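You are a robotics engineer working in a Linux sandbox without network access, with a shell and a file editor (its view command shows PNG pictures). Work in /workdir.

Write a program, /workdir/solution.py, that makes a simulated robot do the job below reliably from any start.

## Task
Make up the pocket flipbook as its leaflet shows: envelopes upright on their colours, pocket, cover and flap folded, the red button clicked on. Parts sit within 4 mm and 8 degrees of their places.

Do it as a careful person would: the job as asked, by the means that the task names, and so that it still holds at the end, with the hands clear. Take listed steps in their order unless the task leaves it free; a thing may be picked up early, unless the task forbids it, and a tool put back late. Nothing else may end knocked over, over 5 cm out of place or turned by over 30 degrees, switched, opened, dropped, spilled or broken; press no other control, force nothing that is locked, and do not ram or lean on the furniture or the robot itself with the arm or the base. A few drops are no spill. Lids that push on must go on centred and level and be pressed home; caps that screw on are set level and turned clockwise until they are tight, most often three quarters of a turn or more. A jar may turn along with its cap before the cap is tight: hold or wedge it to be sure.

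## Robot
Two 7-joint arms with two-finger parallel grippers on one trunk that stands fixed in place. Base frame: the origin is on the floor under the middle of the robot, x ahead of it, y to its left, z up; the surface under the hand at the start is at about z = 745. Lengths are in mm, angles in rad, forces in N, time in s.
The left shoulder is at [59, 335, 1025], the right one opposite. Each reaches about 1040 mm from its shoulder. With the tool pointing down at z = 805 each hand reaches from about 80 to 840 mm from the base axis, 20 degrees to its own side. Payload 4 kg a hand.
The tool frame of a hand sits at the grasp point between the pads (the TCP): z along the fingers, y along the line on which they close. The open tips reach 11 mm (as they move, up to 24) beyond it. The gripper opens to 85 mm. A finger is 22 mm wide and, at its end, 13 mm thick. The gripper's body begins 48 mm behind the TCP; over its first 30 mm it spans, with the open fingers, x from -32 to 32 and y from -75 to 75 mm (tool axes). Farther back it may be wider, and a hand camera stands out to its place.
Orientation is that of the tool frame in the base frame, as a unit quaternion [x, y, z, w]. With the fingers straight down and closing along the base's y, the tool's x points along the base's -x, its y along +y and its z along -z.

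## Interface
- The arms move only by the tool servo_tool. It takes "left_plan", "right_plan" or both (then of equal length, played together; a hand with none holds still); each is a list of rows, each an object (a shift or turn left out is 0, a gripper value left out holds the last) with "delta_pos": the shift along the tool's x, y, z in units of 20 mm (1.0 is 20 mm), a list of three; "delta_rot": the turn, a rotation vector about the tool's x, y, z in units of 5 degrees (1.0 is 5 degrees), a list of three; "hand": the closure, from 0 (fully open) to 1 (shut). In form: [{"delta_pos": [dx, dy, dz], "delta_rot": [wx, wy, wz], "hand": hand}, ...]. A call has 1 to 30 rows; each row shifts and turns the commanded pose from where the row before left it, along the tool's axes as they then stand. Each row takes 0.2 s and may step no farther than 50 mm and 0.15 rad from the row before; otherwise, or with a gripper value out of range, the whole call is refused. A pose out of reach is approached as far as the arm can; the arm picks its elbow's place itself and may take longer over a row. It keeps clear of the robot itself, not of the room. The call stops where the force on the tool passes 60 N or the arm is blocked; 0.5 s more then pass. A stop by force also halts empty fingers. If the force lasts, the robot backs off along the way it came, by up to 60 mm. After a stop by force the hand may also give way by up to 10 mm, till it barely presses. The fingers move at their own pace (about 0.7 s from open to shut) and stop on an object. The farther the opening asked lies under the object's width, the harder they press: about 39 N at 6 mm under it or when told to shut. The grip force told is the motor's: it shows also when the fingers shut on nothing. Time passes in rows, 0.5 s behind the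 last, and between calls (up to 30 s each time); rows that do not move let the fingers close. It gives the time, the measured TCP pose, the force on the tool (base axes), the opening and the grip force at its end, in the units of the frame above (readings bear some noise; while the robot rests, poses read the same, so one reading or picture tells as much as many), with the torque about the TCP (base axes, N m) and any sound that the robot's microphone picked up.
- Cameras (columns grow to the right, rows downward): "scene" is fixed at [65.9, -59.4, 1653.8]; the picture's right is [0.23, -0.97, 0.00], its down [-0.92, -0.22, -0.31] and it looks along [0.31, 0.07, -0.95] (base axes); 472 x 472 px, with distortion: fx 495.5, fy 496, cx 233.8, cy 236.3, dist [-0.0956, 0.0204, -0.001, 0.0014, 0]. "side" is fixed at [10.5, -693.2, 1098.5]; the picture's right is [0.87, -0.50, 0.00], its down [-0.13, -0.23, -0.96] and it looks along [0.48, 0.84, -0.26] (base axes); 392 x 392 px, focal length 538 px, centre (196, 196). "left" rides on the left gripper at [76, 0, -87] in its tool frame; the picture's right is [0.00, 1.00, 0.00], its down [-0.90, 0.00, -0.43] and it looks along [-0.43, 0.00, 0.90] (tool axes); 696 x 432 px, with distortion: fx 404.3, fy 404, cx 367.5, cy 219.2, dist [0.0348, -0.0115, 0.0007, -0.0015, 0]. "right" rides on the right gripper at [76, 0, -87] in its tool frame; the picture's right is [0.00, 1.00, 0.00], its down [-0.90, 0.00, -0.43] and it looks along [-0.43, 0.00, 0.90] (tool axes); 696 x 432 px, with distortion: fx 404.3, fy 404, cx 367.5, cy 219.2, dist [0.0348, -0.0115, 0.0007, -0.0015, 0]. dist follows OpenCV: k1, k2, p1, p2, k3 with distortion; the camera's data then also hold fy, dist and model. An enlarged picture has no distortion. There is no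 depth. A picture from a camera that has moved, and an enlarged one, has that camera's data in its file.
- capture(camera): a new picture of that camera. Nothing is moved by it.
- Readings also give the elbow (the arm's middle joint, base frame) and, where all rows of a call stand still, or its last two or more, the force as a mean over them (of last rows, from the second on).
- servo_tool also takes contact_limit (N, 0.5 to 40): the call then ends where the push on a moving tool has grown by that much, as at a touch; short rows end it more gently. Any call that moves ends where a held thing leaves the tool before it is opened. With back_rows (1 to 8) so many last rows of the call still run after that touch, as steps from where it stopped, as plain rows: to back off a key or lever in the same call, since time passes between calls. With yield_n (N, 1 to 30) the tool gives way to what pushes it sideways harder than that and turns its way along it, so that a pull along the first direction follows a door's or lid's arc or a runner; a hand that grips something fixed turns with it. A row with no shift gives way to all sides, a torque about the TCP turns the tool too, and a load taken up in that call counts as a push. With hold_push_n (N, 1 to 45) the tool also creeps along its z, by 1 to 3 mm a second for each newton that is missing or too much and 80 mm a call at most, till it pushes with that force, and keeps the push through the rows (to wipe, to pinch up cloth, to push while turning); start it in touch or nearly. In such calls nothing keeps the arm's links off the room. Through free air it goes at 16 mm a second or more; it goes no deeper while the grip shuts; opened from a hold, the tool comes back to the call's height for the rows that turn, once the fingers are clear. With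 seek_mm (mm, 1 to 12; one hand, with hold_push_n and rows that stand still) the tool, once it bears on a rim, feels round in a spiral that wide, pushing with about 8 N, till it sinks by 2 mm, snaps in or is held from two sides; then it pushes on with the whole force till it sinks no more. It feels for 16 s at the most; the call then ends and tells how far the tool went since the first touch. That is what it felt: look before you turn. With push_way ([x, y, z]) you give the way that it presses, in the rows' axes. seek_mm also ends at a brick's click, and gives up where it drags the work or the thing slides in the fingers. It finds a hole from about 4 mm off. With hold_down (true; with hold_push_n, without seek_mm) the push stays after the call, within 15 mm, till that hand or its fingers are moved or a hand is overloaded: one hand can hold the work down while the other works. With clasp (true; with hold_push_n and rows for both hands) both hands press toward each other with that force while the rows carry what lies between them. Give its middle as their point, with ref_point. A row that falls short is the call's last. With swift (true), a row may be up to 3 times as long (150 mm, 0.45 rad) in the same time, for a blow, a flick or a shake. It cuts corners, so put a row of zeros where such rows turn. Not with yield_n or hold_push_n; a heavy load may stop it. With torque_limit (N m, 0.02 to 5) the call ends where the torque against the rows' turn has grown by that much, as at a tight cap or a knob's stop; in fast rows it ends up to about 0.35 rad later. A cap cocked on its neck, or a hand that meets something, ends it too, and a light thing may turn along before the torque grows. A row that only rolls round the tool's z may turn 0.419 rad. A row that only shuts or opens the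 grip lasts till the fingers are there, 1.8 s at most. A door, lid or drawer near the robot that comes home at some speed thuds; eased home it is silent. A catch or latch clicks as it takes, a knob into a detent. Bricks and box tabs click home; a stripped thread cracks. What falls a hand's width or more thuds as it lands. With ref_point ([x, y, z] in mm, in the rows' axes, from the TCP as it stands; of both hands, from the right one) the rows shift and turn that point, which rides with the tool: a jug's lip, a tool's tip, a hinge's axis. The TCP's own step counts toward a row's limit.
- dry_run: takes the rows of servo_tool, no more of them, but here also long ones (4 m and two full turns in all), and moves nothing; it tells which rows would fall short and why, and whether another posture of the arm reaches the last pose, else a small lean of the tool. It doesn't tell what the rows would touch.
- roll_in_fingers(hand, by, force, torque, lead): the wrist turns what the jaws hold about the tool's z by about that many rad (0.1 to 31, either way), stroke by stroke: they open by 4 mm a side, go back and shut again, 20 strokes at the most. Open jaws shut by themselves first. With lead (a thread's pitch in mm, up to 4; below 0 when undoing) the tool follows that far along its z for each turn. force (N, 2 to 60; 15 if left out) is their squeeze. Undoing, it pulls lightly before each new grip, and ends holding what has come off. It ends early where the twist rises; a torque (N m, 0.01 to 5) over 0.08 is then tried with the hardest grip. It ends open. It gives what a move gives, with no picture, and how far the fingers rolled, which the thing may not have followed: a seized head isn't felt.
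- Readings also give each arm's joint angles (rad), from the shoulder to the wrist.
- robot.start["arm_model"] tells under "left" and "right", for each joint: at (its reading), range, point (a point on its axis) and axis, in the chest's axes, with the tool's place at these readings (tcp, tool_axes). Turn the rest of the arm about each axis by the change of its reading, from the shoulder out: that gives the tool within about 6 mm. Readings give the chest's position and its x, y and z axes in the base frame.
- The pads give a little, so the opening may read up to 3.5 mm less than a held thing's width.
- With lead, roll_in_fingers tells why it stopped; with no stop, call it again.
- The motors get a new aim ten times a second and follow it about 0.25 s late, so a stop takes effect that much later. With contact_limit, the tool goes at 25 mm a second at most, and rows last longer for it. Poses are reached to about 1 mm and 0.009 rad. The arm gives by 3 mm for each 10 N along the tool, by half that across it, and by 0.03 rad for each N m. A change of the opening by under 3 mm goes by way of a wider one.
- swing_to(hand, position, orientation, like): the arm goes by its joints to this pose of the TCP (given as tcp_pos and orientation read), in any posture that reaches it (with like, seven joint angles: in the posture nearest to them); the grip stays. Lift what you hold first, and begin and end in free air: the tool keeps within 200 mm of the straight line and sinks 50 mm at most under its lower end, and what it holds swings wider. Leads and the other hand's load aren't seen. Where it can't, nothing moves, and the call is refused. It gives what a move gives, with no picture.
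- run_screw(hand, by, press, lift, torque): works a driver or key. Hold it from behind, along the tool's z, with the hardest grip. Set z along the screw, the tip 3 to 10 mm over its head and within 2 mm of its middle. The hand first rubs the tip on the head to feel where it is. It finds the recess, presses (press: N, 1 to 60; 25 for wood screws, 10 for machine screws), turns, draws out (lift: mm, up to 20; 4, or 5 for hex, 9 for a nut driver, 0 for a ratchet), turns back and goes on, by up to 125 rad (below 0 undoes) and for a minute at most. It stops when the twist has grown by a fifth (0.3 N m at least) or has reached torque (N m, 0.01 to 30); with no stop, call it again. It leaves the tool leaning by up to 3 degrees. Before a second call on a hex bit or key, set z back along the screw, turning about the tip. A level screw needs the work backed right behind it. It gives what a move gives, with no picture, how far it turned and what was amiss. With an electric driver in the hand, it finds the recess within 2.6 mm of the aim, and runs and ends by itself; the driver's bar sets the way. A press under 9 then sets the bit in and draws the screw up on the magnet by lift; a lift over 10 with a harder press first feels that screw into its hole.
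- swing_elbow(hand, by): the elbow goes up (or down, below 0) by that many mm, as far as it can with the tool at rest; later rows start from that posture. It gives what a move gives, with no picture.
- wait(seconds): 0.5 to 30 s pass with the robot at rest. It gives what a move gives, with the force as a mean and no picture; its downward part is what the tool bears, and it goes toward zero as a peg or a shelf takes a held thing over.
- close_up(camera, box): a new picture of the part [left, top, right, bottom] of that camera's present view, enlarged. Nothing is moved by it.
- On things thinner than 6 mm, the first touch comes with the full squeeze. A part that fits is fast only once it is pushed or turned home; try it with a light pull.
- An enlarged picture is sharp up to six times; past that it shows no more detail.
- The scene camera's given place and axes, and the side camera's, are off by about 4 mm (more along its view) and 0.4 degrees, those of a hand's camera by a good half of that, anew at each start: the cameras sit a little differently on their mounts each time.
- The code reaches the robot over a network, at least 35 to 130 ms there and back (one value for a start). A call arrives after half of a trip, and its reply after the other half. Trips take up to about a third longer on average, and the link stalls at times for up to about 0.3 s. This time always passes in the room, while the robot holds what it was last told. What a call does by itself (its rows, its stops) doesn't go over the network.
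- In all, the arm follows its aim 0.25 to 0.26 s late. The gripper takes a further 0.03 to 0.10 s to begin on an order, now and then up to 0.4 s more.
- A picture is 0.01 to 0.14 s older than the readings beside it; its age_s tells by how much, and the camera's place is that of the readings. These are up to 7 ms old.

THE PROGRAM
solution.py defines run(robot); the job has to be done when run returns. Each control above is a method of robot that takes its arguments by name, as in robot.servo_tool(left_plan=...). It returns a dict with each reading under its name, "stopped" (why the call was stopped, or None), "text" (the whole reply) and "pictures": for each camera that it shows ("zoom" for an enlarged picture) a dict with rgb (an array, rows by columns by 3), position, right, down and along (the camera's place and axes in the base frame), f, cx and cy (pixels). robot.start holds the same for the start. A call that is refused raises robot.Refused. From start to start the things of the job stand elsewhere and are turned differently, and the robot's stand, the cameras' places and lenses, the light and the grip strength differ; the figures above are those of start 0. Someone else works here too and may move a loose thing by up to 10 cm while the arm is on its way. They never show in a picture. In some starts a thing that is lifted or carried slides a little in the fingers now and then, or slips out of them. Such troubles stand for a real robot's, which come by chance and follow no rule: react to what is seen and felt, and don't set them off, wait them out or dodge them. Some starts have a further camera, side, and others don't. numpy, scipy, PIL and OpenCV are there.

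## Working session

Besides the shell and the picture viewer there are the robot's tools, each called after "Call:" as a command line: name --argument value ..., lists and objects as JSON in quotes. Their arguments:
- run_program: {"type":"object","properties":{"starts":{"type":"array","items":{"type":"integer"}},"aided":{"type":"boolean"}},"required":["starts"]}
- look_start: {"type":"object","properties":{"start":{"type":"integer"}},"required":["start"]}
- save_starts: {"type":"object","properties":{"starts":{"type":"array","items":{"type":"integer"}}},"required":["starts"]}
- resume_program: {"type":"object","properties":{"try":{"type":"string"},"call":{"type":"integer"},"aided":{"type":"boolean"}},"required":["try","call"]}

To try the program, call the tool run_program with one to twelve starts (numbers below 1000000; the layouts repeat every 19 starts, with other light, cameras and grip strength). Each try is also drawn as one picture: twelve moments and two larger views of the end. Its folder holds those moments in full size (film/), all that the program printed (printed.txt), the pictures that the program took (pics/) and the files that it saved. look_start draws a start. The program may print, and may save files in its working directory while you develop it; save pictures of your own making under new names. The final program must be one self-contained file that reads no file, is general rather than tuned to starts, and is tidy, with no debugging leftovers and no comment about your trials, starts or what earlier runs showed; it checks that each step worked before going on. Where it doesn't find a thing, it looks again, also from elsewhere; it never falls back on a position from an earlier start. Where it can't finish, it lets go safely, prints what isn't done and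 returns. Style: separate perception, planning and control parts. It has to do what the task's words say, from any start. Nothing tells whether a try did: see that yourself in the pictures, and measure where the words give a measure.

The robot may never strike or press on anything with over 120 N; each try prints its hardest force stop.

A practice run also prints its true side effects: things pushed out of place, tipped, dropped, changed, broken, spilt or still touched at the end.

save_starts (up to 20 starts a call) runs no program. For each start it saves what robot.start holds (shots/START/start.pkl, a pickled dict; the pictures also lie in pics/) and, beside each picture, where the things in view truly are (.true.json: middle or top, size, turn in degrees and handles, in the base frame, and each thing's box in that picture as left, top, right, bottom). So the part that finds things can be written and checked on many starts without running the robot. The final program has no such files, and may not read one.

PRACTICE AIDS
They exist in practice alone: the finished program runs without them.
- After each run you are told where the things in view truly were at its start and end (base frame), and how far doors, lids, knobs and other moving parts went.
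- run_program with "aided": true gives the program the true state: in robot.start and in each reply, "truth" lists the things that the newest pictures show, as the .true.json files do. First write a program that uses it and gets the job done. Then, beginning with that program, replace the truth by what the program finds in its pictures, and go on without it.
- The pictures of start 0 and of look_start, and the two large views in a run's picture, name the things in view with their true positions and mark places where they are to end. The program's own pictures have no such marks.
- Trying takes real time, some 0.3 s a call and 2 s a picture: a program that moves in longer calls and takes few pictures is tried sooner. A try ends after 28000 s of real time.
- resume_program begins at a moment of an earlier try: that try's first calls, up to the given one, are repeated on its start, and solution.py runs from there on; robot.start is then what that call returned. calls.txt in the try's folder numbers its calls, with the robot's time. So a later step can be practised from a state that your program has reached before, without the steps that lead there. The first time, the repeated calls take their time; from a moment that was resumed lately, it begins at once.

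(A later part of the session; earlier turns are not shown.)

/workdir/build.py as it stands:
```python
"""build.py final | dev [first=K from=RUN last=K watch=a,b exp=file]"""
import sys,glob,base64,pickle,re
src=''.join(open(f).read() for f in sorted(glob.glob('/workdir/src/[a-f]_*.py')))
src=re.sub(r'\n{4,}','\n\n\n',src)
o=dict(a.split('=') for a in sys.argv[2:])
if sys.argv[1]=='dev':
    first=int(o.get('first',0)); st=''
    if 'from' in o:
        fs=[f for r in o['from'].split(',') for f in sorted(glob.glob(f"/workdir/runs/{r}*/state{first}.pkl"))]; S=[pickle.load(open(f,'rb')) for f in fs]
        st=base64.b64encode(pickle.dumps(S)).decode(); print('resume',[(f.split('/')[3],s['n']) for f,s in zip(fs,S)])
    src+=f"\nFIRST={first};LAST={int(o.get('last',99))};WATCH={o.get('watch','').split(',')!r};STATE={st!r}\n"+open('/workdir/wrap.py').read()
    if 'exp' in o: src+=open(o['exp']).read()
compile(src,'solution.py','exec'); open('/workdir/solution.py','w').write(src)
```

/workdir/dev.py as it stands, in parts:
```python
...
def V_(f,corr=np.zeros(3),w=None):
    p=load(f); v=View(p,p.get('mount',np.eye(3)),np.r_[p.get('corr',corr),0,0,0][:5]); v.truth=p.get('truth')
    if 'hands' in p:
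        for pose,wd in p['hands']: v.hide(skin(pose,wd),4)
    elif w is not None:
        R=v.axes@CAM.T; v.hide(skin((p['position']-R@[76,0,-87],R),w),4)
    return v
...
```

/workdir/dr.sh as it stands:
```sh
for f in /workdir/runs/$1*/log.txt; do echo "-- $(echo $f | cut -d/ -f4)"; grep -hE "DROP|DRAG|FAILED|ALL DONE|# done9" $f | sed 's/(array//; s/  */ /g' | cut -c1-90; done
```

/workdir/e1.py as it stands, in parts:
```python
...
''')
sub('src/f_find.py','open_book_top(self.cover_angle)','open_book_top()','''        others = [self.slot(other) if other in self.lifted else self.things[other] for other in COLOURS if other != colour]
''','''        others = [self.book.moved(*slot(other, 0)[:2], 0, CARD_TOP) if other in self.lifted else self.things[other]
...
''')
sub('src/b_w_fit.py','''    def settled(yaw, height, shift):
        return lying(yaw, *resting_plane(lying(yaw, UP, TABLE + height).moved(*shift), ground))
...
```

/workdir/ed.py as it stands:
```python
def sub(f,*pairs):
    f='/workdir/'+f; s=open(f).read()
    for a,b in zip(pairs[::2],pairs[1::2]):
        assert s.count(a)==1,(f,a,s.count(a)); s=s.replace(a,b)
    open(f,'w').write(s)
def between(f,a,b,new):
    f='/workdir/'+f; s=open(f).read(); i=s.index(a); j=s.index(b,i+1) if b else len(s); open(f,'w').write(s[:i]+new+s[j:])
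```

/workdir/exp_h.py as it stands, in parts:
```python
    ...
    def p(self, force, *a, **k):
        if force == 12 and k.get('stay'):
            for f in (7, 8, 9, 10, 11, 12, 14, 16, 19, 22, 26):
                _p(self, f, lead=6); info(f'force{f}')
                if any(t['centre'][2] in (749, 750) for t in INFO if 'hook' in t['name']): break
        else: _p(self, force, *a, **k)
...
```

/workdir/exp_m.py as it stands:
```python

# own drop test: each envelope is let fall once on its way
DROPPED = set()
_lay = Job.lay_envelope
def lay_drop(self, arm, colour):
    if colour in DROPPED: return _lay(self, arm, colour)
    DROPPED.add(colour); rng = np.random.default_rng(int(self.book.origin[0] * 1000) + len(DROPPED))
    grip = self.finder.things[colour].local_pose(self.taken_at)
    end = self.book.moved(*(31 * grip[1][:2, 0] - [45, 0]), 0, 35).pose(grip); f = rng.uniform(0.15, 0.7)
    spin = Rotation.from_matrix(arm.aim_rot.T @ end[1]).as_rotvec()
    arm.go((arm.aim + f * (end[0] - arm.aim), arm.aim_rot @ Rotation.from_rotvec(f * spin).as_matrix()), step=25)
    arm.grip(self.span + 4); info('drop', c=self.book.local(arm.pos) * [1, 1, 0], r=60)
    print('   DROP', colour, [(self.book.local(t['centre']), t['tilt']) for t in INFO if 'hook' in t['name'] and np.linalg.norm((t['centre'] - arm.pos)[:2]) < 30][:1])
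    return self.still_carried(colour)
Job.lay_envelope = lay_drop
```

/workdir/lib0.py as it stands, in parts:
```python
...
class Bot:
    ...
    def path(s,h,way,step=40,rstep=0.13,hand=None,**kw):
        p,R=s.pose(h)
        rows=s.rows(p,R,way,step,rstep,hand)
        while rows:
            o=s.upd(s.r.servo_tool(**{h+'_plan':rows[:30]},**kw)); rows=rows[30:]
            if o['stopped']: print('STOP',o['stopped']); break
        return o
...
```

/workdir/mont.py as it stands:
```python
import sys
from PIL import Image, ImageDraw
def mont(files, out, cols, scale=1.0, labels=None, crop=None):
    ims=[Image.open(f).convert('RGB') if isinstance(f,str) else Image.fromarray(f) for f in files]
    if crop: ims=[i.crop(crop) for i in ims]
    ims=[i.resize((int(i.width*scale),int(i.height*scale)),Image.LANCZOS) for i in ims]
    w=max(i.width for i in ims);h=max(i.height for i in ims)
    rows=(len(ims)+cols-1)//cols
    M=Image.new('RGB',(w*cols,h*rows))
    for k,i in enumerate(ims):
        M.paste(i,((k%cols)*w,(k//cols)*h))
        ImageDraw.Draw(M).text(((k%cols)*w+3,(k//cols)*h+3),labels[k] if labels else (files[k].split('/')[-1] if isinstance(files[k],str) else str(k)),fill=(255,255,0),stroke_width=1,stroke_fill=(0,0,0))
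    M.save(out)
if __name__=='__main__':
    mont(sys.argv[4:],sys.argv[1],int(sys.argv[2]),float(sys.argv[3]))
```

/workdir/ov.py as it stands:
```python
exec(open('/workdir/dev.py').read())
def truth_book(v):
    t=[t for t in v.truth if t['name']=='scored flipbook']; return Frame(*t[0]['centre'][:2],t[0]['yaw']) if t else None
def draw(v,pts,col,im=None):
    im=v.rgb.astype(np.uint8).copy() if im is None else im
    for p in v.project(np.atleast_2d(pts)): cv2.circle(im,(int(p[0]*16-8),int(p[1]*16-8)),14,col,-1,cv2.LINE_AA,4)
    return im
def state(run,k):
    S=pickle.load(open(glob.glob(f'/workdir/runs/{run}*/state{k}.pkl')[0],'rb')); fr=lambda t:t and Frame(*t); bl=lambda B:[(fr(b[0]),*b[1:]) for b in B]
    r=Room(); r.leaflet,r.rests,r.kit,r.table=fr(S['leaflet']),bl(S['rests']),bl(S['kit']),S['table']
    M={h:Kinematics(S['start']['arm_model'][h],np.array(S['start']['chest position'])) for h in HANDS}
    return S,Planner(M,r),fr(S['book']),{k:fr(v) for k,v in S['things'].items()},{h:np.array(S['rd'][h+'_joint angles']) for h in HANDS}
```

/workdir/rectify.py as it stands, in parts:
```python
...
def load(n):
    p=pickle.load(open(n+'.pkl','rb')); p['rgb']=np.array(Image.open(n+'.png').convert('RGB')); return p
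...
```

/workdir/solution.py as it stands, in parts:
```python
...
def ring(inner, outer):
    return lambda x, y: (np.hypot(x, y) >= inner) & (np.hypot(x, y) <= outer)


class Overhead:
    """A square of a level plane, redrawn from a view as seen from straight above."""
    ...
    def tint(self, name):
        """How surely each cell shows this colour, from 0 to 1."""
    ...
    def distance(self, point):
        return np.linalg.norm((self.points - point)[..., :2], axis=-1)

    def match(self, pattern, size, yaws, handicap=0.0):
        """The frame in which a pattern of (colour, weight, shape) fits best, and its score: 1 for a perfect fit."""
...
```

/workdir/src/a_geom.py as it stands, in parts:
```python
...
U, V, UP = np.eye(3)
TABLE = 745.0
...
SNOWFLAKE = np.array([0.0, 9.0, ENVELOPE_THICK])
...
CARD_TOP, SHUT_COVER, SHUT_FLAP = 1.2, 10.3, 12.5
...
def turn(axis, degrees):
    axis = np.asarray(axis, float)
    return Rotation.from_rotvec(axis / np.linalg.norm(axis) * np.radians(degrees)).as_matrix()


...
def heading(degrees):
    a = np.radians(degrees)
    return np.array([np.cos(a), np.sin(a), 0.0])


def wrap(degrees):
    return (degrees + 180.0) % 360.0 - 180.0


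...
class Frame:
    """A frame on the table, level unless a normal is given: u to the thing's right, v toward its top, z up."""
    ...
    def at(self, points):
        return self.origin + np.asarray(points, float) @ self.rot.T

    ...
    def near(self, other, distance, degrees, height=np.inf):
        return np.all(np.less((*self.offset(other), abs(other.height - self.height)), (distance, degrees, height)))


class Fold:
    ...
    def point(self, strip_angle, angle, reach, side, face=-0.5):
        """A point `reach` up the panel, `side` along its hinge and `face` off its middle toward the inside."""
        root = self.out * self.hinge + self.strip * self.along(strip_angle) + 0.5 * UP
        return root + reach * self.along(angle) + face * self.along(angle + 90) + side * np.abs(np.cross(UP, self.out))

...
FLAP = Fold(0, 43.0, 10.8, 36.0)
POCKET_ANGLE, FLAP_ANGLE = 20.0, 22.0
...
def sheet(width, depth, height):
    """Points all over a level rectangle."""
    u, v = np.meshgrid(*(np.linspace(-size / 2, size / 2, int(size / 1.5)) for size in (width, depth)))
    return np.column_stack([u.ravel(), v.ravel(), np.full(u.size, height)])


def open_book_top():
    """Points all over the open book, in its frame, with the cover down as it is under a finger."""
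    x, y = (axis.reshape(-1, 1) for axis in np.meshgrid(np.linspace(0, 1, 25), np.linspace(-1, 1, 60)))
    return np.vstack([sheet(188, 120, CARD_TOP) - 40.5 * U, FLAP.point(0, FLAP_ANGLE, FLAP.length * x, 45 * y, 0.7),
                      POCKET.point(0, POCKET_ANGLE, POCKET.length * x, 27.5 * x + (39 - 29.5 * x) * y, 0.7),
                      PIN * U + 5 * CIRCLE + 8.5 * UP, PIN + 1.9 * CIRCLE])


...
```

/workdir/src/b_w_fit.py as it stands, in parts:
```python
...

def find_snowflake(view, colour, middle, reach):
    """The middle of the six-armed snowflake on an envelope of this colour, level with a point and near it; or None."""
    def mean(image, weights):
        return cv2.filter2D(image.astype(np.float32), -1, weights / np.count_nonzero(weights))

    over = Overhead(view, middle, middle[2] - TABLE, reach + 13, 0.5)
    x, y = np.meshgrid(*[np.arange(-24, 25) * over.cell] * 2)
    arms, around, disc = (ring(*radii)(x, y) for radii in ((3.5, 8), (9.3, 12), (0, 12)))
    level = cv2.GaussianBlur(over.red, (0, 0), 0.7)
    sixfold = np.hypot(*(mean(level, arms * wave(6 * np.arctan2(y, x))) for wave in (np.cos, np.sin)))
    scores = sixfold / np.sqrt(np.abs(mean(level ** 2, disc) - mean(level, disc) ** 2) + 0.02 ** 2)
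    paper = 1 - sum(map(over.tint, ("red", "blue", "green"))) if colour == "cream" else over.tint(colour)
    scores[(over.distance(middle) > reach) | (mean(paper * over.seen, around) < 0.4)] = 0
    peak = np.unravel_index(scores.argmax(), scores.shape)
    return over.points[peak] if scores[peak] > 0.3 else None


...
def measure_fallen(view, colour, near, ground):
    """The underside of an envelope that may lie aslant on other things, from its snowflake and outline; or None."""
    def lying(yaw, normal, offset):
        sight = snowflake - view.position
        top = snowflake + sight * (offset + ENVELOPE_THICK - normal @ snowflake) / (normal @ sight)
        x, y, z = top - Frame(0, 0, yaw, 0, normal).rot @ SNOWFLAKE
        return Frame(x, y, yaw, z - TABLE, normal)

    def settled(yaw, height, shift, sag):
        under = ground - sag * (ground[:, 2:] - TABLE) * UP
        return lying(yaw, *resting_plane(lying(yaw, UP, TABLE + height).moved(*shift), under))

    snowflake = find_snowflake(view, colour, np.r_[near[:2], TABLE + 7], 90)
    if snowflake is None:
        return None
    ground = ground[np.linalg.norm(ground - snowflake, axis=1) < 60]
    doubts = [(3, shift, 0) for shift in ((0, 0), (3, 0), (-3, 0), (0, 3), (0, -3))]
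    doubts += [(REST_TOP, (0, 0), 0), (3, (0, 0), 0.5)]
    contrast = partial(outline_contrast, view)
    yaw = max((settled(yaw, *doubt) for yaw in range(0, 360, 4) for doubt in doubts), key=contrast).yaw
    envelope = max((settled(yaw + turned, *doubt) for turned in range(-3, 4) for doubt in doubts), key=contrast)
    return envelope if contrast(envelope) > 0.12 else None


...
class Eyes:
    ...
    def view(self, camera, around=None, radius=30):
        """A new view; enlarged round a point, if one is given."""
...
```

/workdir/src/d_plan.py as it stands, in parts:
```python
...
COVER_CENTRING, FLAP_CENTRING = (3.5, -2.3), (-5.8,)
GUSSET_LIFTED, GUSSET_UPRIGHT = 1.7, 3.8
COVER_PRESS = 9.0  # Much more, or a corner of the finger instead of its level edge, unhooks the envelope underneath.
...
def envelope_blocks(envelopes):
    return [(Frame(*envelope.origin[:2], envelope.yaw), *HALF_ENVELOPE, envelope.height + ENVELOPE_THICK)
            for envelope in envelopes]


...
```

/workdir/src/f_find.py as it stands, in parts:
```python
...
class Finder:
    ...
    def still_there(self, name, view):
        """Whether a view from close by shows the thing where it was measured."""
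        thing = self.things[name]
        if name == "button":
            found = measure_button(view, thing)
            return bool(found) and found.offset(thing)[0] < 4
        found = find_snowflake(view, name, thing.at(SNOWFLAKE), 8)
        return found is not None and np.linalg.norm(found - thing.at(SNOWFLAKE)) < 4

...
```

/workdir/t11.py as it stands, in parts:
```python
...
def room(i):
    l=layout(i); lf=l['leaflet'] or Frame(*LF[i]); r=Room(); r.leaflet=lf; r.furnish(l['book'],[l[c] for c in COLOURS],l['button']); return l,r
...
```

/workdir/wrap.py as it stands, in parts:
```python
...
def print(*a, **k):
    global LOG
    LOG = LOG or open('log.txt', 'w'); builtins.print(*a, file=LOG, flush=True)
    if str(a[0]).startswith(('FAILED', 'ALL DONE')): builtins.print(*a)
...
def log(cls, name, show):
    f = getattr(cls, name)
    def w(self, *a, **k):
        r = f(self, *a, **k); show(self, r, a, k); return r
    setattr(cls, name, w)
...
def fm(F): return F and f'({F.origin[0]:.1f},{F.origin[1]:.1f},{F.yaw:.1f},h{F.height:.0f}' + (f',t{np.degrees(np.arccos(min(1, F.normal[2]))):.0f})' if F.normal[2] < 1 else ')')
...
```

```bash
cd /workdir && sh dr.sh 096; tail -22 runs/096_start189/log.txt | cut -c1-150; ls runs/096_start189 | grep png | tail -18 | tr '\n' ' '
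```

```text
-- 096_start187
 DROP red [([-107.9, -46.8, 6. ]), 3)]
 76 TAKE FAILED red 1 [-119.2 -47. 28. ] [-0.1 0.4 -0.7]
 DRAG [-105.1 -42.3 0.6] False
 DROP cream [([-116. , -89.9, 8. ]), 13)]
 DROP blue [([113.2, -2.9, 9. ]), 14)]
 DROP green [([100.9, -54.6, 10. ]), 19)]
 # done9 g76 p104 s86 c94 w90 f91 [3.2 0.9 0. ] 0.1 0 (r41.6 v32.0 n1.0 t-0) (r41.9 v-27.4
ALL DONE 437 808.6
-- 096_start188
 DROP red [([-112.5, -37.8, 6. ]), 3)]
 DROP cream [([-97.3, -78.3, 9. ]), 9)]
 DROP blue [([23.7, 30.9, 3. ]), 1)]
 DROP green [([122.8, 34.4, 1. ]), 0)]
 # done9 g92 p88 s89 c92 w89 f92 [2.1 0.9 0. ] -0.5 0 (r40.9 v32.3 n2.0 t-1) (r41.2 v-31.3
ALL DONE 384 711.6
-- 096_start189
 DROP red [([-118.8, 10.8, 6. ]), 3)]
 DROP cream [([-132. , -28.9, 4. ]), 1)]
 DROP blue [([81.2, 48.5, 11. ]), 25)]
FAILED the blue envelope the blue envelope was not found
-- 096_start190
 DROP red [([-148.3, 100.1, 10. ]), 16)]
 DROP cream [([-90.5, 29.1, 4. ]), 1)]
 DROP blue [([76.3, 5. , 12. ]), 17)]
 DROP green [([ 33.9, -35.4, 6. ]), 2)]
 # done9 g89 p91 s86 c94 w86 f95 [ 2.5 -0.7 0. ] -0.2 0 (r39.2 v29.8 n1.0 t-0) (r39.3 v-31
ALL DONE 419 775.8
-- 096_start191
 DROP red [([-116.1, -24. , 6. ]), 3)]
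 DROP cream [([-118.1, -62.5, 4. ]), 5)]
 DROP blue [([112.3, 44.7, 15. ]), 3)]
 DROP green [([ 45.9, -29.1, 9. ]), 6)]
 # done9 g84 p96 s90 c90 w87 f94 [2.2 0.7 0. ] -0.5 0 (r41.6 v30.2 n1.0 t-0) (r41.3 v-30.0
ALL DONE 393 763.4
-- 096_start192
 DROP red [([-179.3, -20.7, 11. ]), 19)]
 DROP cream [([-160.1, -83.8, 10. ]), 10)]
 DROP blue [([75.9, 23.7, 12. ]), 17)]
 DROP green [([ 20.1, -29.2, 5. ]), 0)]
 # done9 g88 p92 s91 c90 w90 f92 [2.6 1.1 0. ] -1.0 0 (r41.5 v32.0 n1.0 t-0) (r43.1 v-31.1
ALL DONE 456 868.5
== 4 the blue envelope @call 135 t=232
 137 travel<reach_for r grip  [415.7   0.3 259.1] F [-1.  0. -1.] w71.1/0
 139 see blue True (442.9,-196.3,-101.1,h13) err [-0.5  1. ] 0.1 z12 t0
   snowflake [ 0.  -0.5  0. ]
 145 close_on_envelope<take r grip  [175.2  99.4  10.1] F [-1.  1.  1.] w62.1/11
 148 lay_drop<put_envelope r grip  [80.6 43.1 33.8] F [ 1.  0. -0.] w66.6/0
   # drop g1 p20 s-0 c4 w-1 f21 [ 1.1 -0.5  0. ] -0.5 0 (r43.0 v30.5 n2.1 t-0) (r-212.2 v16.4 n30.2 t-4) (r-130.2 v49.7 n20.8 t20)
   DROP blue [(array([81.2, 48.5, 11. ]), 25)]
 152 travel<reach_for r grip  [81.1 43.3 51.6] F [ 1. -1.  0.] w71.0/0
 154 book True (353.8,-16.5,-93.7,h0) 5.5 err [-0.5  0.2] -0.3 z8 t0
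 154 book True (353.8,-16.5,-93.7,h0) 5.6 err [-0.5  0.2] -0.3 z8 t0
 154 see blue False (392.7,-98.0,-97.7,h30) err [0.3 5.4] 3.7 z10 t25
 155 travel<view_of r grip  [ 78.9  43.6 110.2] F [ 1.  0. -0.] w85.2/0
 157 book True (353.9,-16.2,-93.7,h0) 5.0 err [-0.2  0. ] -0.3 z8 t0
 157 book True (353.9,-16.2,-93.7,h0) 5.0 err [-0.2  0. ] -0.3 z8 t0
 157 see blue False (392.7,-98.0,-97.7,h30) err [0.3 5.4] 3.7 z10 t25
 161 book True (353.5,-16.4,-93.7,h0) 5.2 err [-0.4  0.5] -0.3 z8 t0
 161 book True (353.5,-16.4,-93.7,h0) 5.2 err [-0.4  0.5] -0.3 z8 t0
 161 see blue False (396.4,-98.7,-84.0,h0) err [0.4 1.5] -10.0 z10 t25
 162 travel<overviews l grip  [-443.8  -52.3  263.8] F [ 1. -0.  0.] w85.4/0
FAILED the blue envelope the blue envelope was not found
   # failed  [-0.4  0.5  0. ] -0.3 0
v095_left.png v097_left.png v109_left.png v111_left.png v113_left.png v123_left.png v125_left.png v130_left.png v139_right.png v141_right.png v154_right.png v157_right.png v159_scene.png v161_right.png v164_left.png v166_left.png v169_right.png v171_right.png 
```

```bash
cd /workdir && python mont.py view/m.png 2 1.0 runs/096_start189/v154_right.png runs/096_start189/v157_right.png runs/096_start189/v161_right.png runs/096_start189/v169_right.png
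```

```text
(no output)
```

View /workdir/view/m.png

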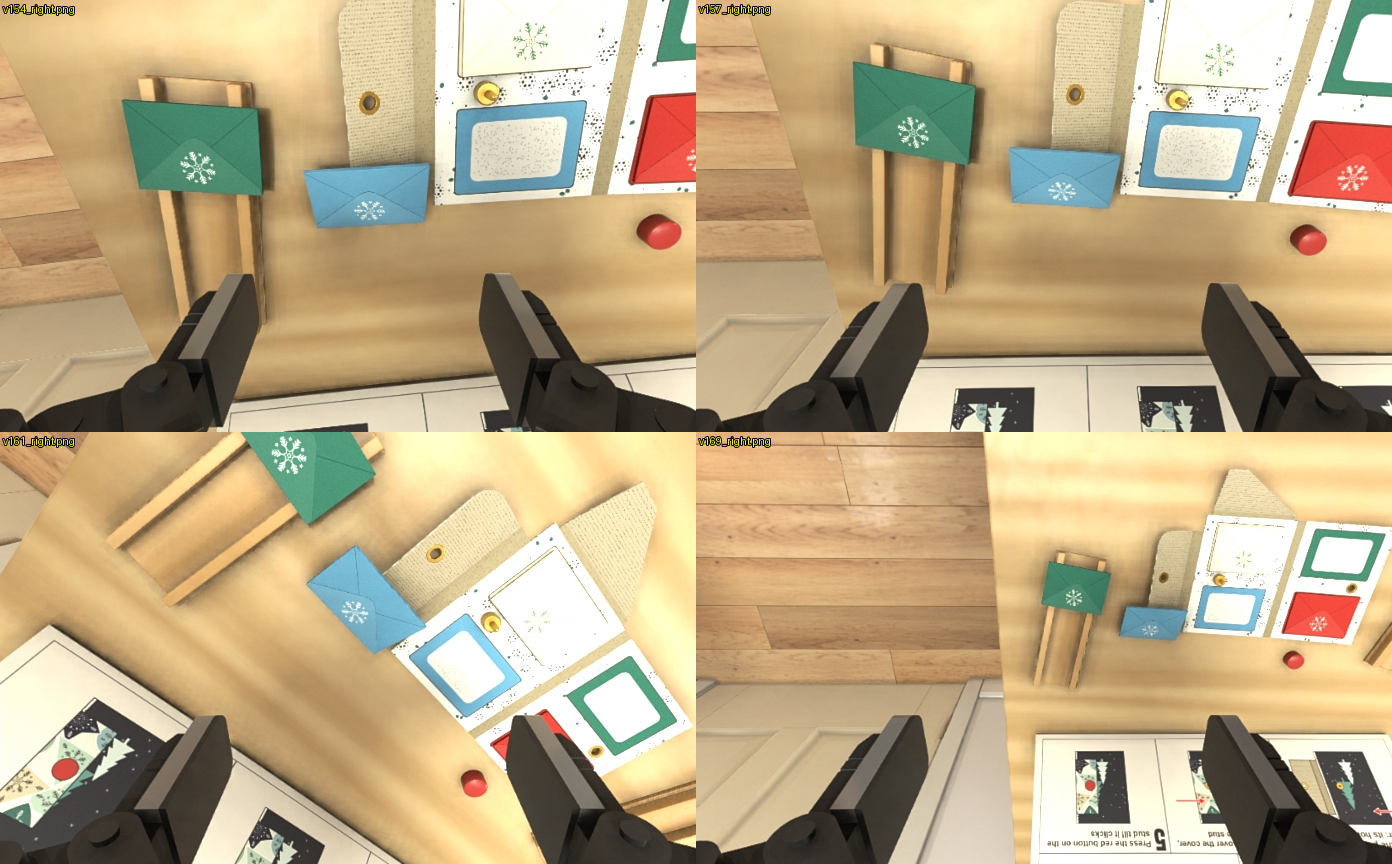

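```bash
cd /workdir && sed -n 78,175p src/b_view.py; cat > t32.py <<'E'
exec(open('ov.py').read())
S,P,book,things,_=state('096_start189',4)
book=Frame(353.8,-16.5,-93.7)
ground=np.vstack([book.at(open_book_top())]+[f.at(sheet(2*w,2*d,t)) for f,w,d,t in P.room.rests])
for n in ('v154_right','v157_right','v161_right'):
    v=V_('runs/096_start189/'+n); near=np.array([393,-98,752.])
    print(n,find_snowflake(v,'blue',near,90),measure_fallen(v,'blue',near,ground))
E
python t32.py
```

```text
class Overhead:
    """A square of a level plane, redrawn from a view as seen from straight above."""

    def __init__(self, view, middle, height, span, cell):
        self.view, self.height, self.cell = view, height, cell
        ticks = np.arange(-span, span + cell / 2, cell)
        x, y = np.meshgrid(middle[0] + ticks, middle[1] + ticks, indexing="ij")
        self.points = np.stack([x, y, np.full_like(x, TABLE + height)], -1)
        (self.red, self.blue, self.light), self.seen = view.sample(self.points, cell)

    def tint(self, name):
        """How surely each cell shows this colour, from 0 to 1."""
        red, blue = self.red, self.blue
        if name == "red":
            share = cv2.morphologyEx(ramp(red, 0.45, 0.7), cv2.MORPH_CLOSE, np.ones((int(8 / self.cell) | 1,) * 2))
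        elif name == "blue":
            share = ramp(-red, 0.05, 0.2) * ramp(blue, -0.1, 0.0)
        elif name == "green":
            share = ramp(-red, 0.12, 0.3) * ramp(-blue, 0.02, 0.1)
        elif name == "dark":
            share = ramp(-self.light, -4.3, -3.9) * ramp(blue - red, -0.3, -0.15)
        else:
            wood = self.seen & (np.abs(red - 0.19) < 0.1) & (np.abs(blue + 0.36) < 0.12)
            level = np.median((blue - red)[wood]) if wood.any() else -0.52
            share = ramp(blue - red - level, 0.1, 0.22) * ramp(red, -0.2, -0.1) * ramp(self.light, 4.2, 4.6)
        return (share * self.seen).astype(np.float32)

    def within(self, frame, shape):
        """The cells of a shape in a frame that are seen."""
        return shape(*np.moveaxis(frame.local(self.points), -1, 0)[:2]) & self.seen

    def distance(self, point):
        return np.linalg.norm((self.points - point)[..., :2], axis=-1)

    def match(self, pattern, size, yaws, handicap=0.0):
        """The frame in which a pattern of (colour, weight, shape) fits best, and its score: 1 for a perfect fit."""
        ticks = np.arange(-np.ceil(size / self.cell), np.ceil(size / self.cell) + 1) * self.cell
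        x, y = np.meshgrid(ticks, ticks, indexing="ij")
        tints = {name: self.tint(name) for name, _, _ in pattern}
        best, best_score = None, -np.inf
        for yaw in yaws:
            cos, sin, _ = heading(yaw)
            kernels = {name: np.zeros_like(x, np.float32) for name in tints}
            for name, weight, shape in pattern:
                inside = shape(x * cos + y * sin, y * cos - x * sin)
                kernels[name] += weight * inside / inside.sum()
            scores = sum(cv2.filter2D(tints[name], -1, kernels[name], borderType=cv2.BORDER_CONSTANT)
                         for name in tints)
            scores = cv2.GaussianBlur(scores, (0, 0), 0.7) - handicap
            peak = np.unravel_index(scores.argmax(), scores.shape)
            if scores[peak] > best_score:
                best, best_score = Frame(*self.points[peak][:2], yaw), scores[peak]
        return best, float(best_score)

    def behind(self, leaflet):
        """The cells that are hidden by the leaflet, whose pictures look like the things."""
        if leaflet is None:
            return False
        eye, cells = leaflet.local(self.view.position), leaflet.local(self.points)
        face = heading(LEAFLET_LEAN) @ [V, -UP, U]
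        share = (-eye @ face) / np.maximum((cells - eye) @ face, 1e-6)
        hit = eye + share[..., None] * (cells - eye)
        return (share < 1) & (np.abs(hit[..., 0]) < LEAFLET_WIDTH / 2 + 10) & (hit[..., 2] < LEAFLET_HEIGHT + 20)


def book_pattern(bare):
    pattern = []
    for colour in ("red", "blue", "green"):
        u, v, _ = slot(colour, 5)
        pattern += [(colour, 1 / 3, rim(u, v, 51, 34, 6)), (colour, -1 / 3, rim(u, v, 71, 53, 6))]
        if bare:
            pattern.append((colour, -1 / 3, box(u, v, 40, 24)))
    return pattern


def envelope_pattern(colour):
    return [(colour, 1, box(0, 0, 59, 41)), (colour, -1, rim(0, 0, 66, 48, 7))]


BUTTON_PATTERN = [("red", 1, ring(0, 7.5)), ("red", -2, ring(15, 22))]
LEAFLET_PATTERN = [("pale", 1, box(0, 8, 410, 12)), ("pale", -1, box(0, -6, 410, 8)),
                   ("pale", -0.15, box(-230, 5, 20, 10)), ("pale", -0.15, box(230, 5, 20, 10))]
v154_right None None
v157_right None None
v161_right None None
```

```bash
cd /workdir && cp -r src old/src_096 && cat > /tmp/e.py <<'E'
from ed import sub
sub('src/b_w_fit.py','''def find_snowflake(view, colour, middle, reach):
    """The middle of the six-armed snowflake on an envelope of this colour, level with a point and near it; or None."""
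    def mean(image, weights):
        return cv2.filter2D(image.astype(np.float32), -1, weights / np.count_nonzero(weights))

    over = Overhead(view, middle, middle[2] - TABLE, reach + 13, 0.5)
    x, y = np.meshgrid(*[np.arange(-24, 25) * over.cell] * 2)
    arms, around, disc = (ring(*radii)(x, y) for radii in ((3.5, 8), (9.3, 12), (0, 12)))
    level = cv2.GaussianBlur(over.red, (0, 0), 0.7)
    sixfold = np.hypot(*(mean(level, arms * wave(6 * np.arctan2(y, x))) for wave in (np.cos, np.sin)))
    scores = sixfold / np.sqrt(np.abs(mean(level ** 2, disc) - mean(level, disc) ** 2) + 0.02 ** 2)
    paper = 1 - sum(map(over.tint, ("red", "blue", "green"))) if colour == "cream" else over.tint(colour)
    scores[(over.distance(middle) > reach) | (mean(paper * over.seen, around) < 0.4)] = 0
    peak = np.unravel_index(scores.argmax(), scores.shape)
    return over.points[peak] if scores[peak] > 0.3 else None
''','''def find_snowflake(view, colour, middle, reach, normals=(UP,)):
    """The middle of the six-armed snowflake on an envelope of this colour, level with a point and near it; or None.

    The envelope is taken to face along one of the normals.
    """
    def mean(image, weights):
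        return cv2.filter2D(image.astype(np.float32), -1, weights / np.count_nonzero(weights))

    def likeness(normal):
        on_envelope = cells - sight * (cells @ normal / (sight @ normal))[..., None]
        x, y, _ = np.moveaxis(on_envelope @ Frame(0, 0, 0, 0, normal).rot, -1, 0)
        arms, around, disc = (ring(*radii)(x, y) for radii in ((3.5, 8), (9.3, 12), (0, 12)))
        sixfold = np.hypot(*(mean(level, arms * wave(6 * np.arctan2(y, x))) for wave in (np.cos, np.sin)))
        spread = np.sqrt(np.abs(mean(level ** 2, disc) - mean(level, disc) ** 2) + 0.02 ** 2)
        return sixfold / spread * (mean(paper * over.seen, around) > 0.4)

    over, sight = Overhead(view, middle, middle[2] - TABLE, reach + 13, 0.5), middle - view.position
    cells = np.stack(np.meshgrid(*[np.arange(-24, 25) * over.cell] * 2, [0], indexing="ij"), -1)[:, :, 0]
    level = cv2.GaussianBlur(over.red, (0, 0), 0.7)
    paper = 1 - sum(map(over.tint, ("red", "blue", "green"))) if colour == "cream" else over.tint(colour)
    scores = np.max([likeness(normal) for normal in normals], 0) * (over.distance(middle) <= reach)
    peak = np.unravel_index(scores.argmax(), scores.shape)
    return over.points[peak] if scores[peak] > 0.3 else None
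''')
sub('src/b_w_fit.py','''    snowflake = find_snowflake(view, colour, np.r_[near[:2], TABLE + 7], 90)
''','''    slants = [UP] + [turn(heading(azimuth), 20) @ UP for azimuth in range(0, 360, 60)]
    snowflake = find_snowflake(view, colour, np.r_[near[:2], TABLE + 7], 90, slants)
''')
sub('src/f_find.py','find_snowflake(view, name, thing.at(SNOWFLAKE), 8)','find_snowflake(view, name, thing.at(SNOWFLAKE), 8, [thing.normal, UP])')
E
PYTHONPATH=. python /tmp/e.py; cat >> t32.py <<'E'
    t=time.time(); e=measure_fallen(v,'blue',near,ground); tr=[t for t in v.truth if 'hook' in t['name'] and t['tilt']>15]
    print(e and (fm(e),e.height,np.degrees(np.arccos(e.normal[2]))),tr[0]['centre'],tr[0]['yaw'],time.time()-t)
E
python t32.py; ls t2[0-6].py; grep -l measure_fallen t*.py
```

```text
v154_right None <__main__.Frame object at 0x7f1e0dfe0950>
('(394.5,-99.0,-94.0)', np.float64(14.20350965575426), np.float64(26.464976014040268)) [398.0, -99.0, 756.0] -94.0 1.5988035202026367
v157_right None <__main__.Frame object at 0x7f1df41f7850>
('(394.9,-99.0,-93.0)', np.float64(13.939392508108767), np.float64(26.435335593569853)) [398.0, -99.0, 756.0] -94.0 1.2865049839019775
v161_right None <__main__.Frame object at 0x7f1df3ed0050>
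('(395.1,-100.2,-94.0)', np.float64(13.811457289048008), np.float64(27.04196680620777)) [398.0, -99.0, 756.0] -94.0 1.4543328285217285
t20.py
t21.py
t22.py
t23.py
t24.py
t25.py
t26.py
t20.py
t32.py
```

```bash
cd /workdir && cat t20.py | cut -c1-220; sed -i 's/FLAP.point(0, FLAP_ANGLE, FLAP.length \* x, 45 \* y, 0.7),/XXFLAP/' src/a_geom.py; python - <<'E'
import re
s=open('/workdir/src/a_geom.py').read()
s=s.replace('''sheet(188, 120, CARD_TOP) - 40.5 * U, XXFLAP
''','''sheet(188, 120, CARD_TOP) - 40.5 * U,
                      FLAP.point(0, FLAP_ANGLE, FLAP.length * x, (45 - 7 * x ** 4) * y, 0.7),
''')
open('/workdir/src/a_geom.py','w').write(s)
E
python t32.py
```

```text
exec(open('ov.py').read())
S,P,book,things,q=state('059_start63',3)
F=Finder.__new__(Finder); F.book,F.cover_angle,F.things,F.lifted,F.room=book,S['angle'],things,{'red','cream'},P.room
for n in ('097','100','104'):
    v=V_(f'runs/059_start63/v{n}_left'); t=time.time()
    e=measure_fallen(v,'cream',np.array([404,123.]),F.ground('cream')); print(e and (e.origin,e.yaw,e.normal,outline_contrast(v,e)),time.time()-t)
t=time.time();print(P.envelope_grip(e,F.slot('cream'),F.ground('cream')),time.time()-t)
for c in COLOURS[2:]: print(P.envelope_grip(things[c],F.slot(c),F.ground(c)))
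v154_right None <__main__.Frame object at 0x7ff41773bed0>
('(395.8,-99.2,-94.0)', np.float64(10.57886968018056), np.float64(23.66290183149152)) [398.0, -99.0, 756.0] -94.0 1.6361052989959717
v157_right None <__main__.Frame object at 0x7ff417738050>
('(396.0,-99.0,-93.0)', np.float64(10.453322818723109), np.float64(23.6391273223654)) [398.0, -99.0, 756.0] -94.0 1.334913730621338
v161_right None <__main__.Frame object at 0x7ff417738050>
('(396.1,-99.3,-94.0)', np.float64(9.985084082282242), np.float64(25.96987908036525)) [398.0, -99.0, 756.0] -94.0 1.7113618850708008
```

```bash
cd /workdir && cat > t33.py <<'E'
import sys,re
exec(open('ov.py').read())
if sys.argv[1]=='old': exec(''.join(open(f).read() for f in sorted(glob.glob('/workdir/old/src_096/[a-f]_*.py'))))
cases=[]
for f in sorted(glob.glob('runs/0[6-9]*/log.txt')):
    d=os.path.dirname(f); last=None
    for l in open(f):
        m=re.match(r' (\d+) see (red|cream|blue|green) (\w+) \(([-\d.]+),([-\d.]+),([-\d.]+),h(\d+).* z([-\d]+) t',l)
        if m and m[8] not in('12','13'):
            g=glob.glob(f'{d}/v{int(m[1]):03d}_*.pkl')
            if g and 'scene' not in g[0]: cases.append((g[0][:-4],m[2],float(m[4]),float(m[5])))
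cases=cases[::2]
def job(c):
    f,col,x,y=c; v=V_(f); b=truth_book(v)
    T=[t for t in v.truth if 'hook' in t['name']]
    if b is None or not T: return None
    t=min(T,key=lambda t:np.hypot(t['centre'][0]-x,t['centre'][1]-y))
    if np.hypot(t['centre'][0]-x,t['centre'][1]-y)>20: return None
    bl=[(Frame(*r['centre'][:2],r['yaw']-90),26,83,13) for r in v.truth if r['name']=='envelope rest']
    bl+=envelope_blocks([Frame(*o['centre'][:2],o['yaw'],13 if o['centre'][2]>757 else 1.2) for o in T if o is not t])
    ground=np.vstack([b.at(open_book_top())]+[F.at(sheet(2*w,2*d,h)) for F,w,d,h in bl])
    e=measure_fallen(v,col,np.array([x,y,750.]),ground)
    return [99]*3 if e is None else [np.linalg.norm((e.at([0,0,1.5])-t['centre'])[:2]),abs(e.at([0,0,1.5])[2]-t['centre'][2]),abs(wrap(e.yaw-t['yaw']))]
from multiprocessing import Pool
with Pool(2) as p: R=p.map(job,cases)
pickle.dump((cases,R),open(f'/tmp/fall_{sys.argv[1]}.pkl','wb'))
A=np.array([r for r in R if r]); ok=A[:,0]<99
print(len(A),(~ok).sum(),np.percentile(A[ok],[50,90,99,100],axis=0))
E
time python t33.py old; python t33.py new
```

```text
246 3 [[ 1.04  1.9   0.  ]
 [ 1.95  3.3   1.  ]
 [ 3.72  7.08  4.58]
 [ 6.87 12.3   9.  ]]
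246 3 [[  1.29   1.54   1.  ]
 [ 16.66   3.3  176.  ]
 [ 26.48   7.58 180.  ]
 [ 30.85  12.3  180.  ]]
real	2m38.587s
user	4m47.548s
sys	0m6.682s
```

```bash
cd /workdir && cat > /tmp/e.py <<'E'
from ed import sub
sub('src/b_w_fit.py','''        sixfold = np.hypot(*(mean(level, arms * wave(6 * np.arctan2(y, x))) for wave in (np.cos, np.sin)))
''','''        waves = (wave(6 * np.arctan2(y, x)) for wave in (np.cos, np.sin))
        sixfold = np.hypot(*(mean(level, arms * (wave - wave[arms].mean())) for wave in waves))
''')
E
PYTHONPATH=. python /tmp/e.py; python t32.py;  python t33.py new; python - <<'E'
import pickle
c,a=pickle.load(open('/tmp/fall_old.pkl','rb')); c,b=pickle.load(open('/tmp/fall_new.pkl','rb'))
for k,x,y in zip(c,a,b):
    if x and (max(x[:2])>4.5 or max(y[:2])>4.5): print(k[:2],[round(float(v),1) for v in x],[round(float(v),1) for v in y])
E
```

```text
v154_right None <__main__.Frame object at 0x7f6a2aaa3ed0>
('(395.8,-99.2,-94.0)', np.float64(10.57886968018056), np.float64(23.66290183149152)) [398.0, -99.0, 756.0] -94.0 1.4884381294250488
v157_right None <__main__.Frame object at 0x7f6a2aaa0050>
('(396.0,-99.0,-93.0)', np.float64(10.453322818723109), np.float64(23.6391273223654)) [398.0, -99.0, 756.0] -94.0 1.5846312046051025
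v161_right None <__main__.Frame object at 0x7f6a2aaa0050>
('(396.1,-99.3,-94.0)', np.float64(9.985084082282242), np.float64(25.96987908036525)) [398.0, -99.0, 756.0] -94.0 1.642820119857788
246 0 [[ 1.04  1.86  0.  ]
 [ 1.91  3.3   1.  ]
 [ 3.72  7.23  4.55]
 [ 6.87 12.3   9.  ]]
('runs/060_start67/v140_left', 'cream') [2.3, 5.0, 0.0] [2.3, 5.0, 0.0]
('runs/061_start55/v388_right', 'cream') [1.7, 4.5, 1.0] [1.5, 1.0, 1.0]
('runs/063_start55/v119_left', 'red') [2.1, 5.1, 2.0] [2.1, 5.1, 2.0]
('runs/063_start55/v279_right', 'blue') [99.0, 99.0, 99.0] [1.3, 1.6, 0.0]
('runs/063_start55/v415_right', 'green') [6.9, 6.8, 1.0] [6.9, 6.8, 1.0]
('runs/064_start55/v291_left', 'red') [6.0, 12.3, 6.0] [6.0, 12.3, 6.0]
('runs/064_start55/v378_left', 'red') [3.8, 7.3, 4.0] [3.8, 7.3, 4.0]
('runs/079_start124/v084_left', 'red') [3.7, 9.5, 9.0] [3.7, 9.5, 9.0]
('runs/088_start146/v093_left', 'red') [2.6, 5.7, 0.0] [2.6, 5.7, 0.0]
('runs/095_start181/v296_right', 'green') [1.0, 1.4, 2.0] [1.9, 7.1, 3.0]
('runs/096_start189/v154_right', 'blue') [99.0, 99.0, 99.0] [1.9, 1.0, 1.0]
('runs/096_start189/v161_right', 'blue') [99.0, 99.0, 99.0] [1.3, 0.3, 0.0]
```

```bash
cd /workdir && sed -i 's/GUSSET_UPRIGHT = 1.7, 3.8/GUSSET_UPRIGHT = 1.7, 3.95/' src/d_plan.py && python build.py dev exp=exp_m.py
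```

```text
(no output)
```

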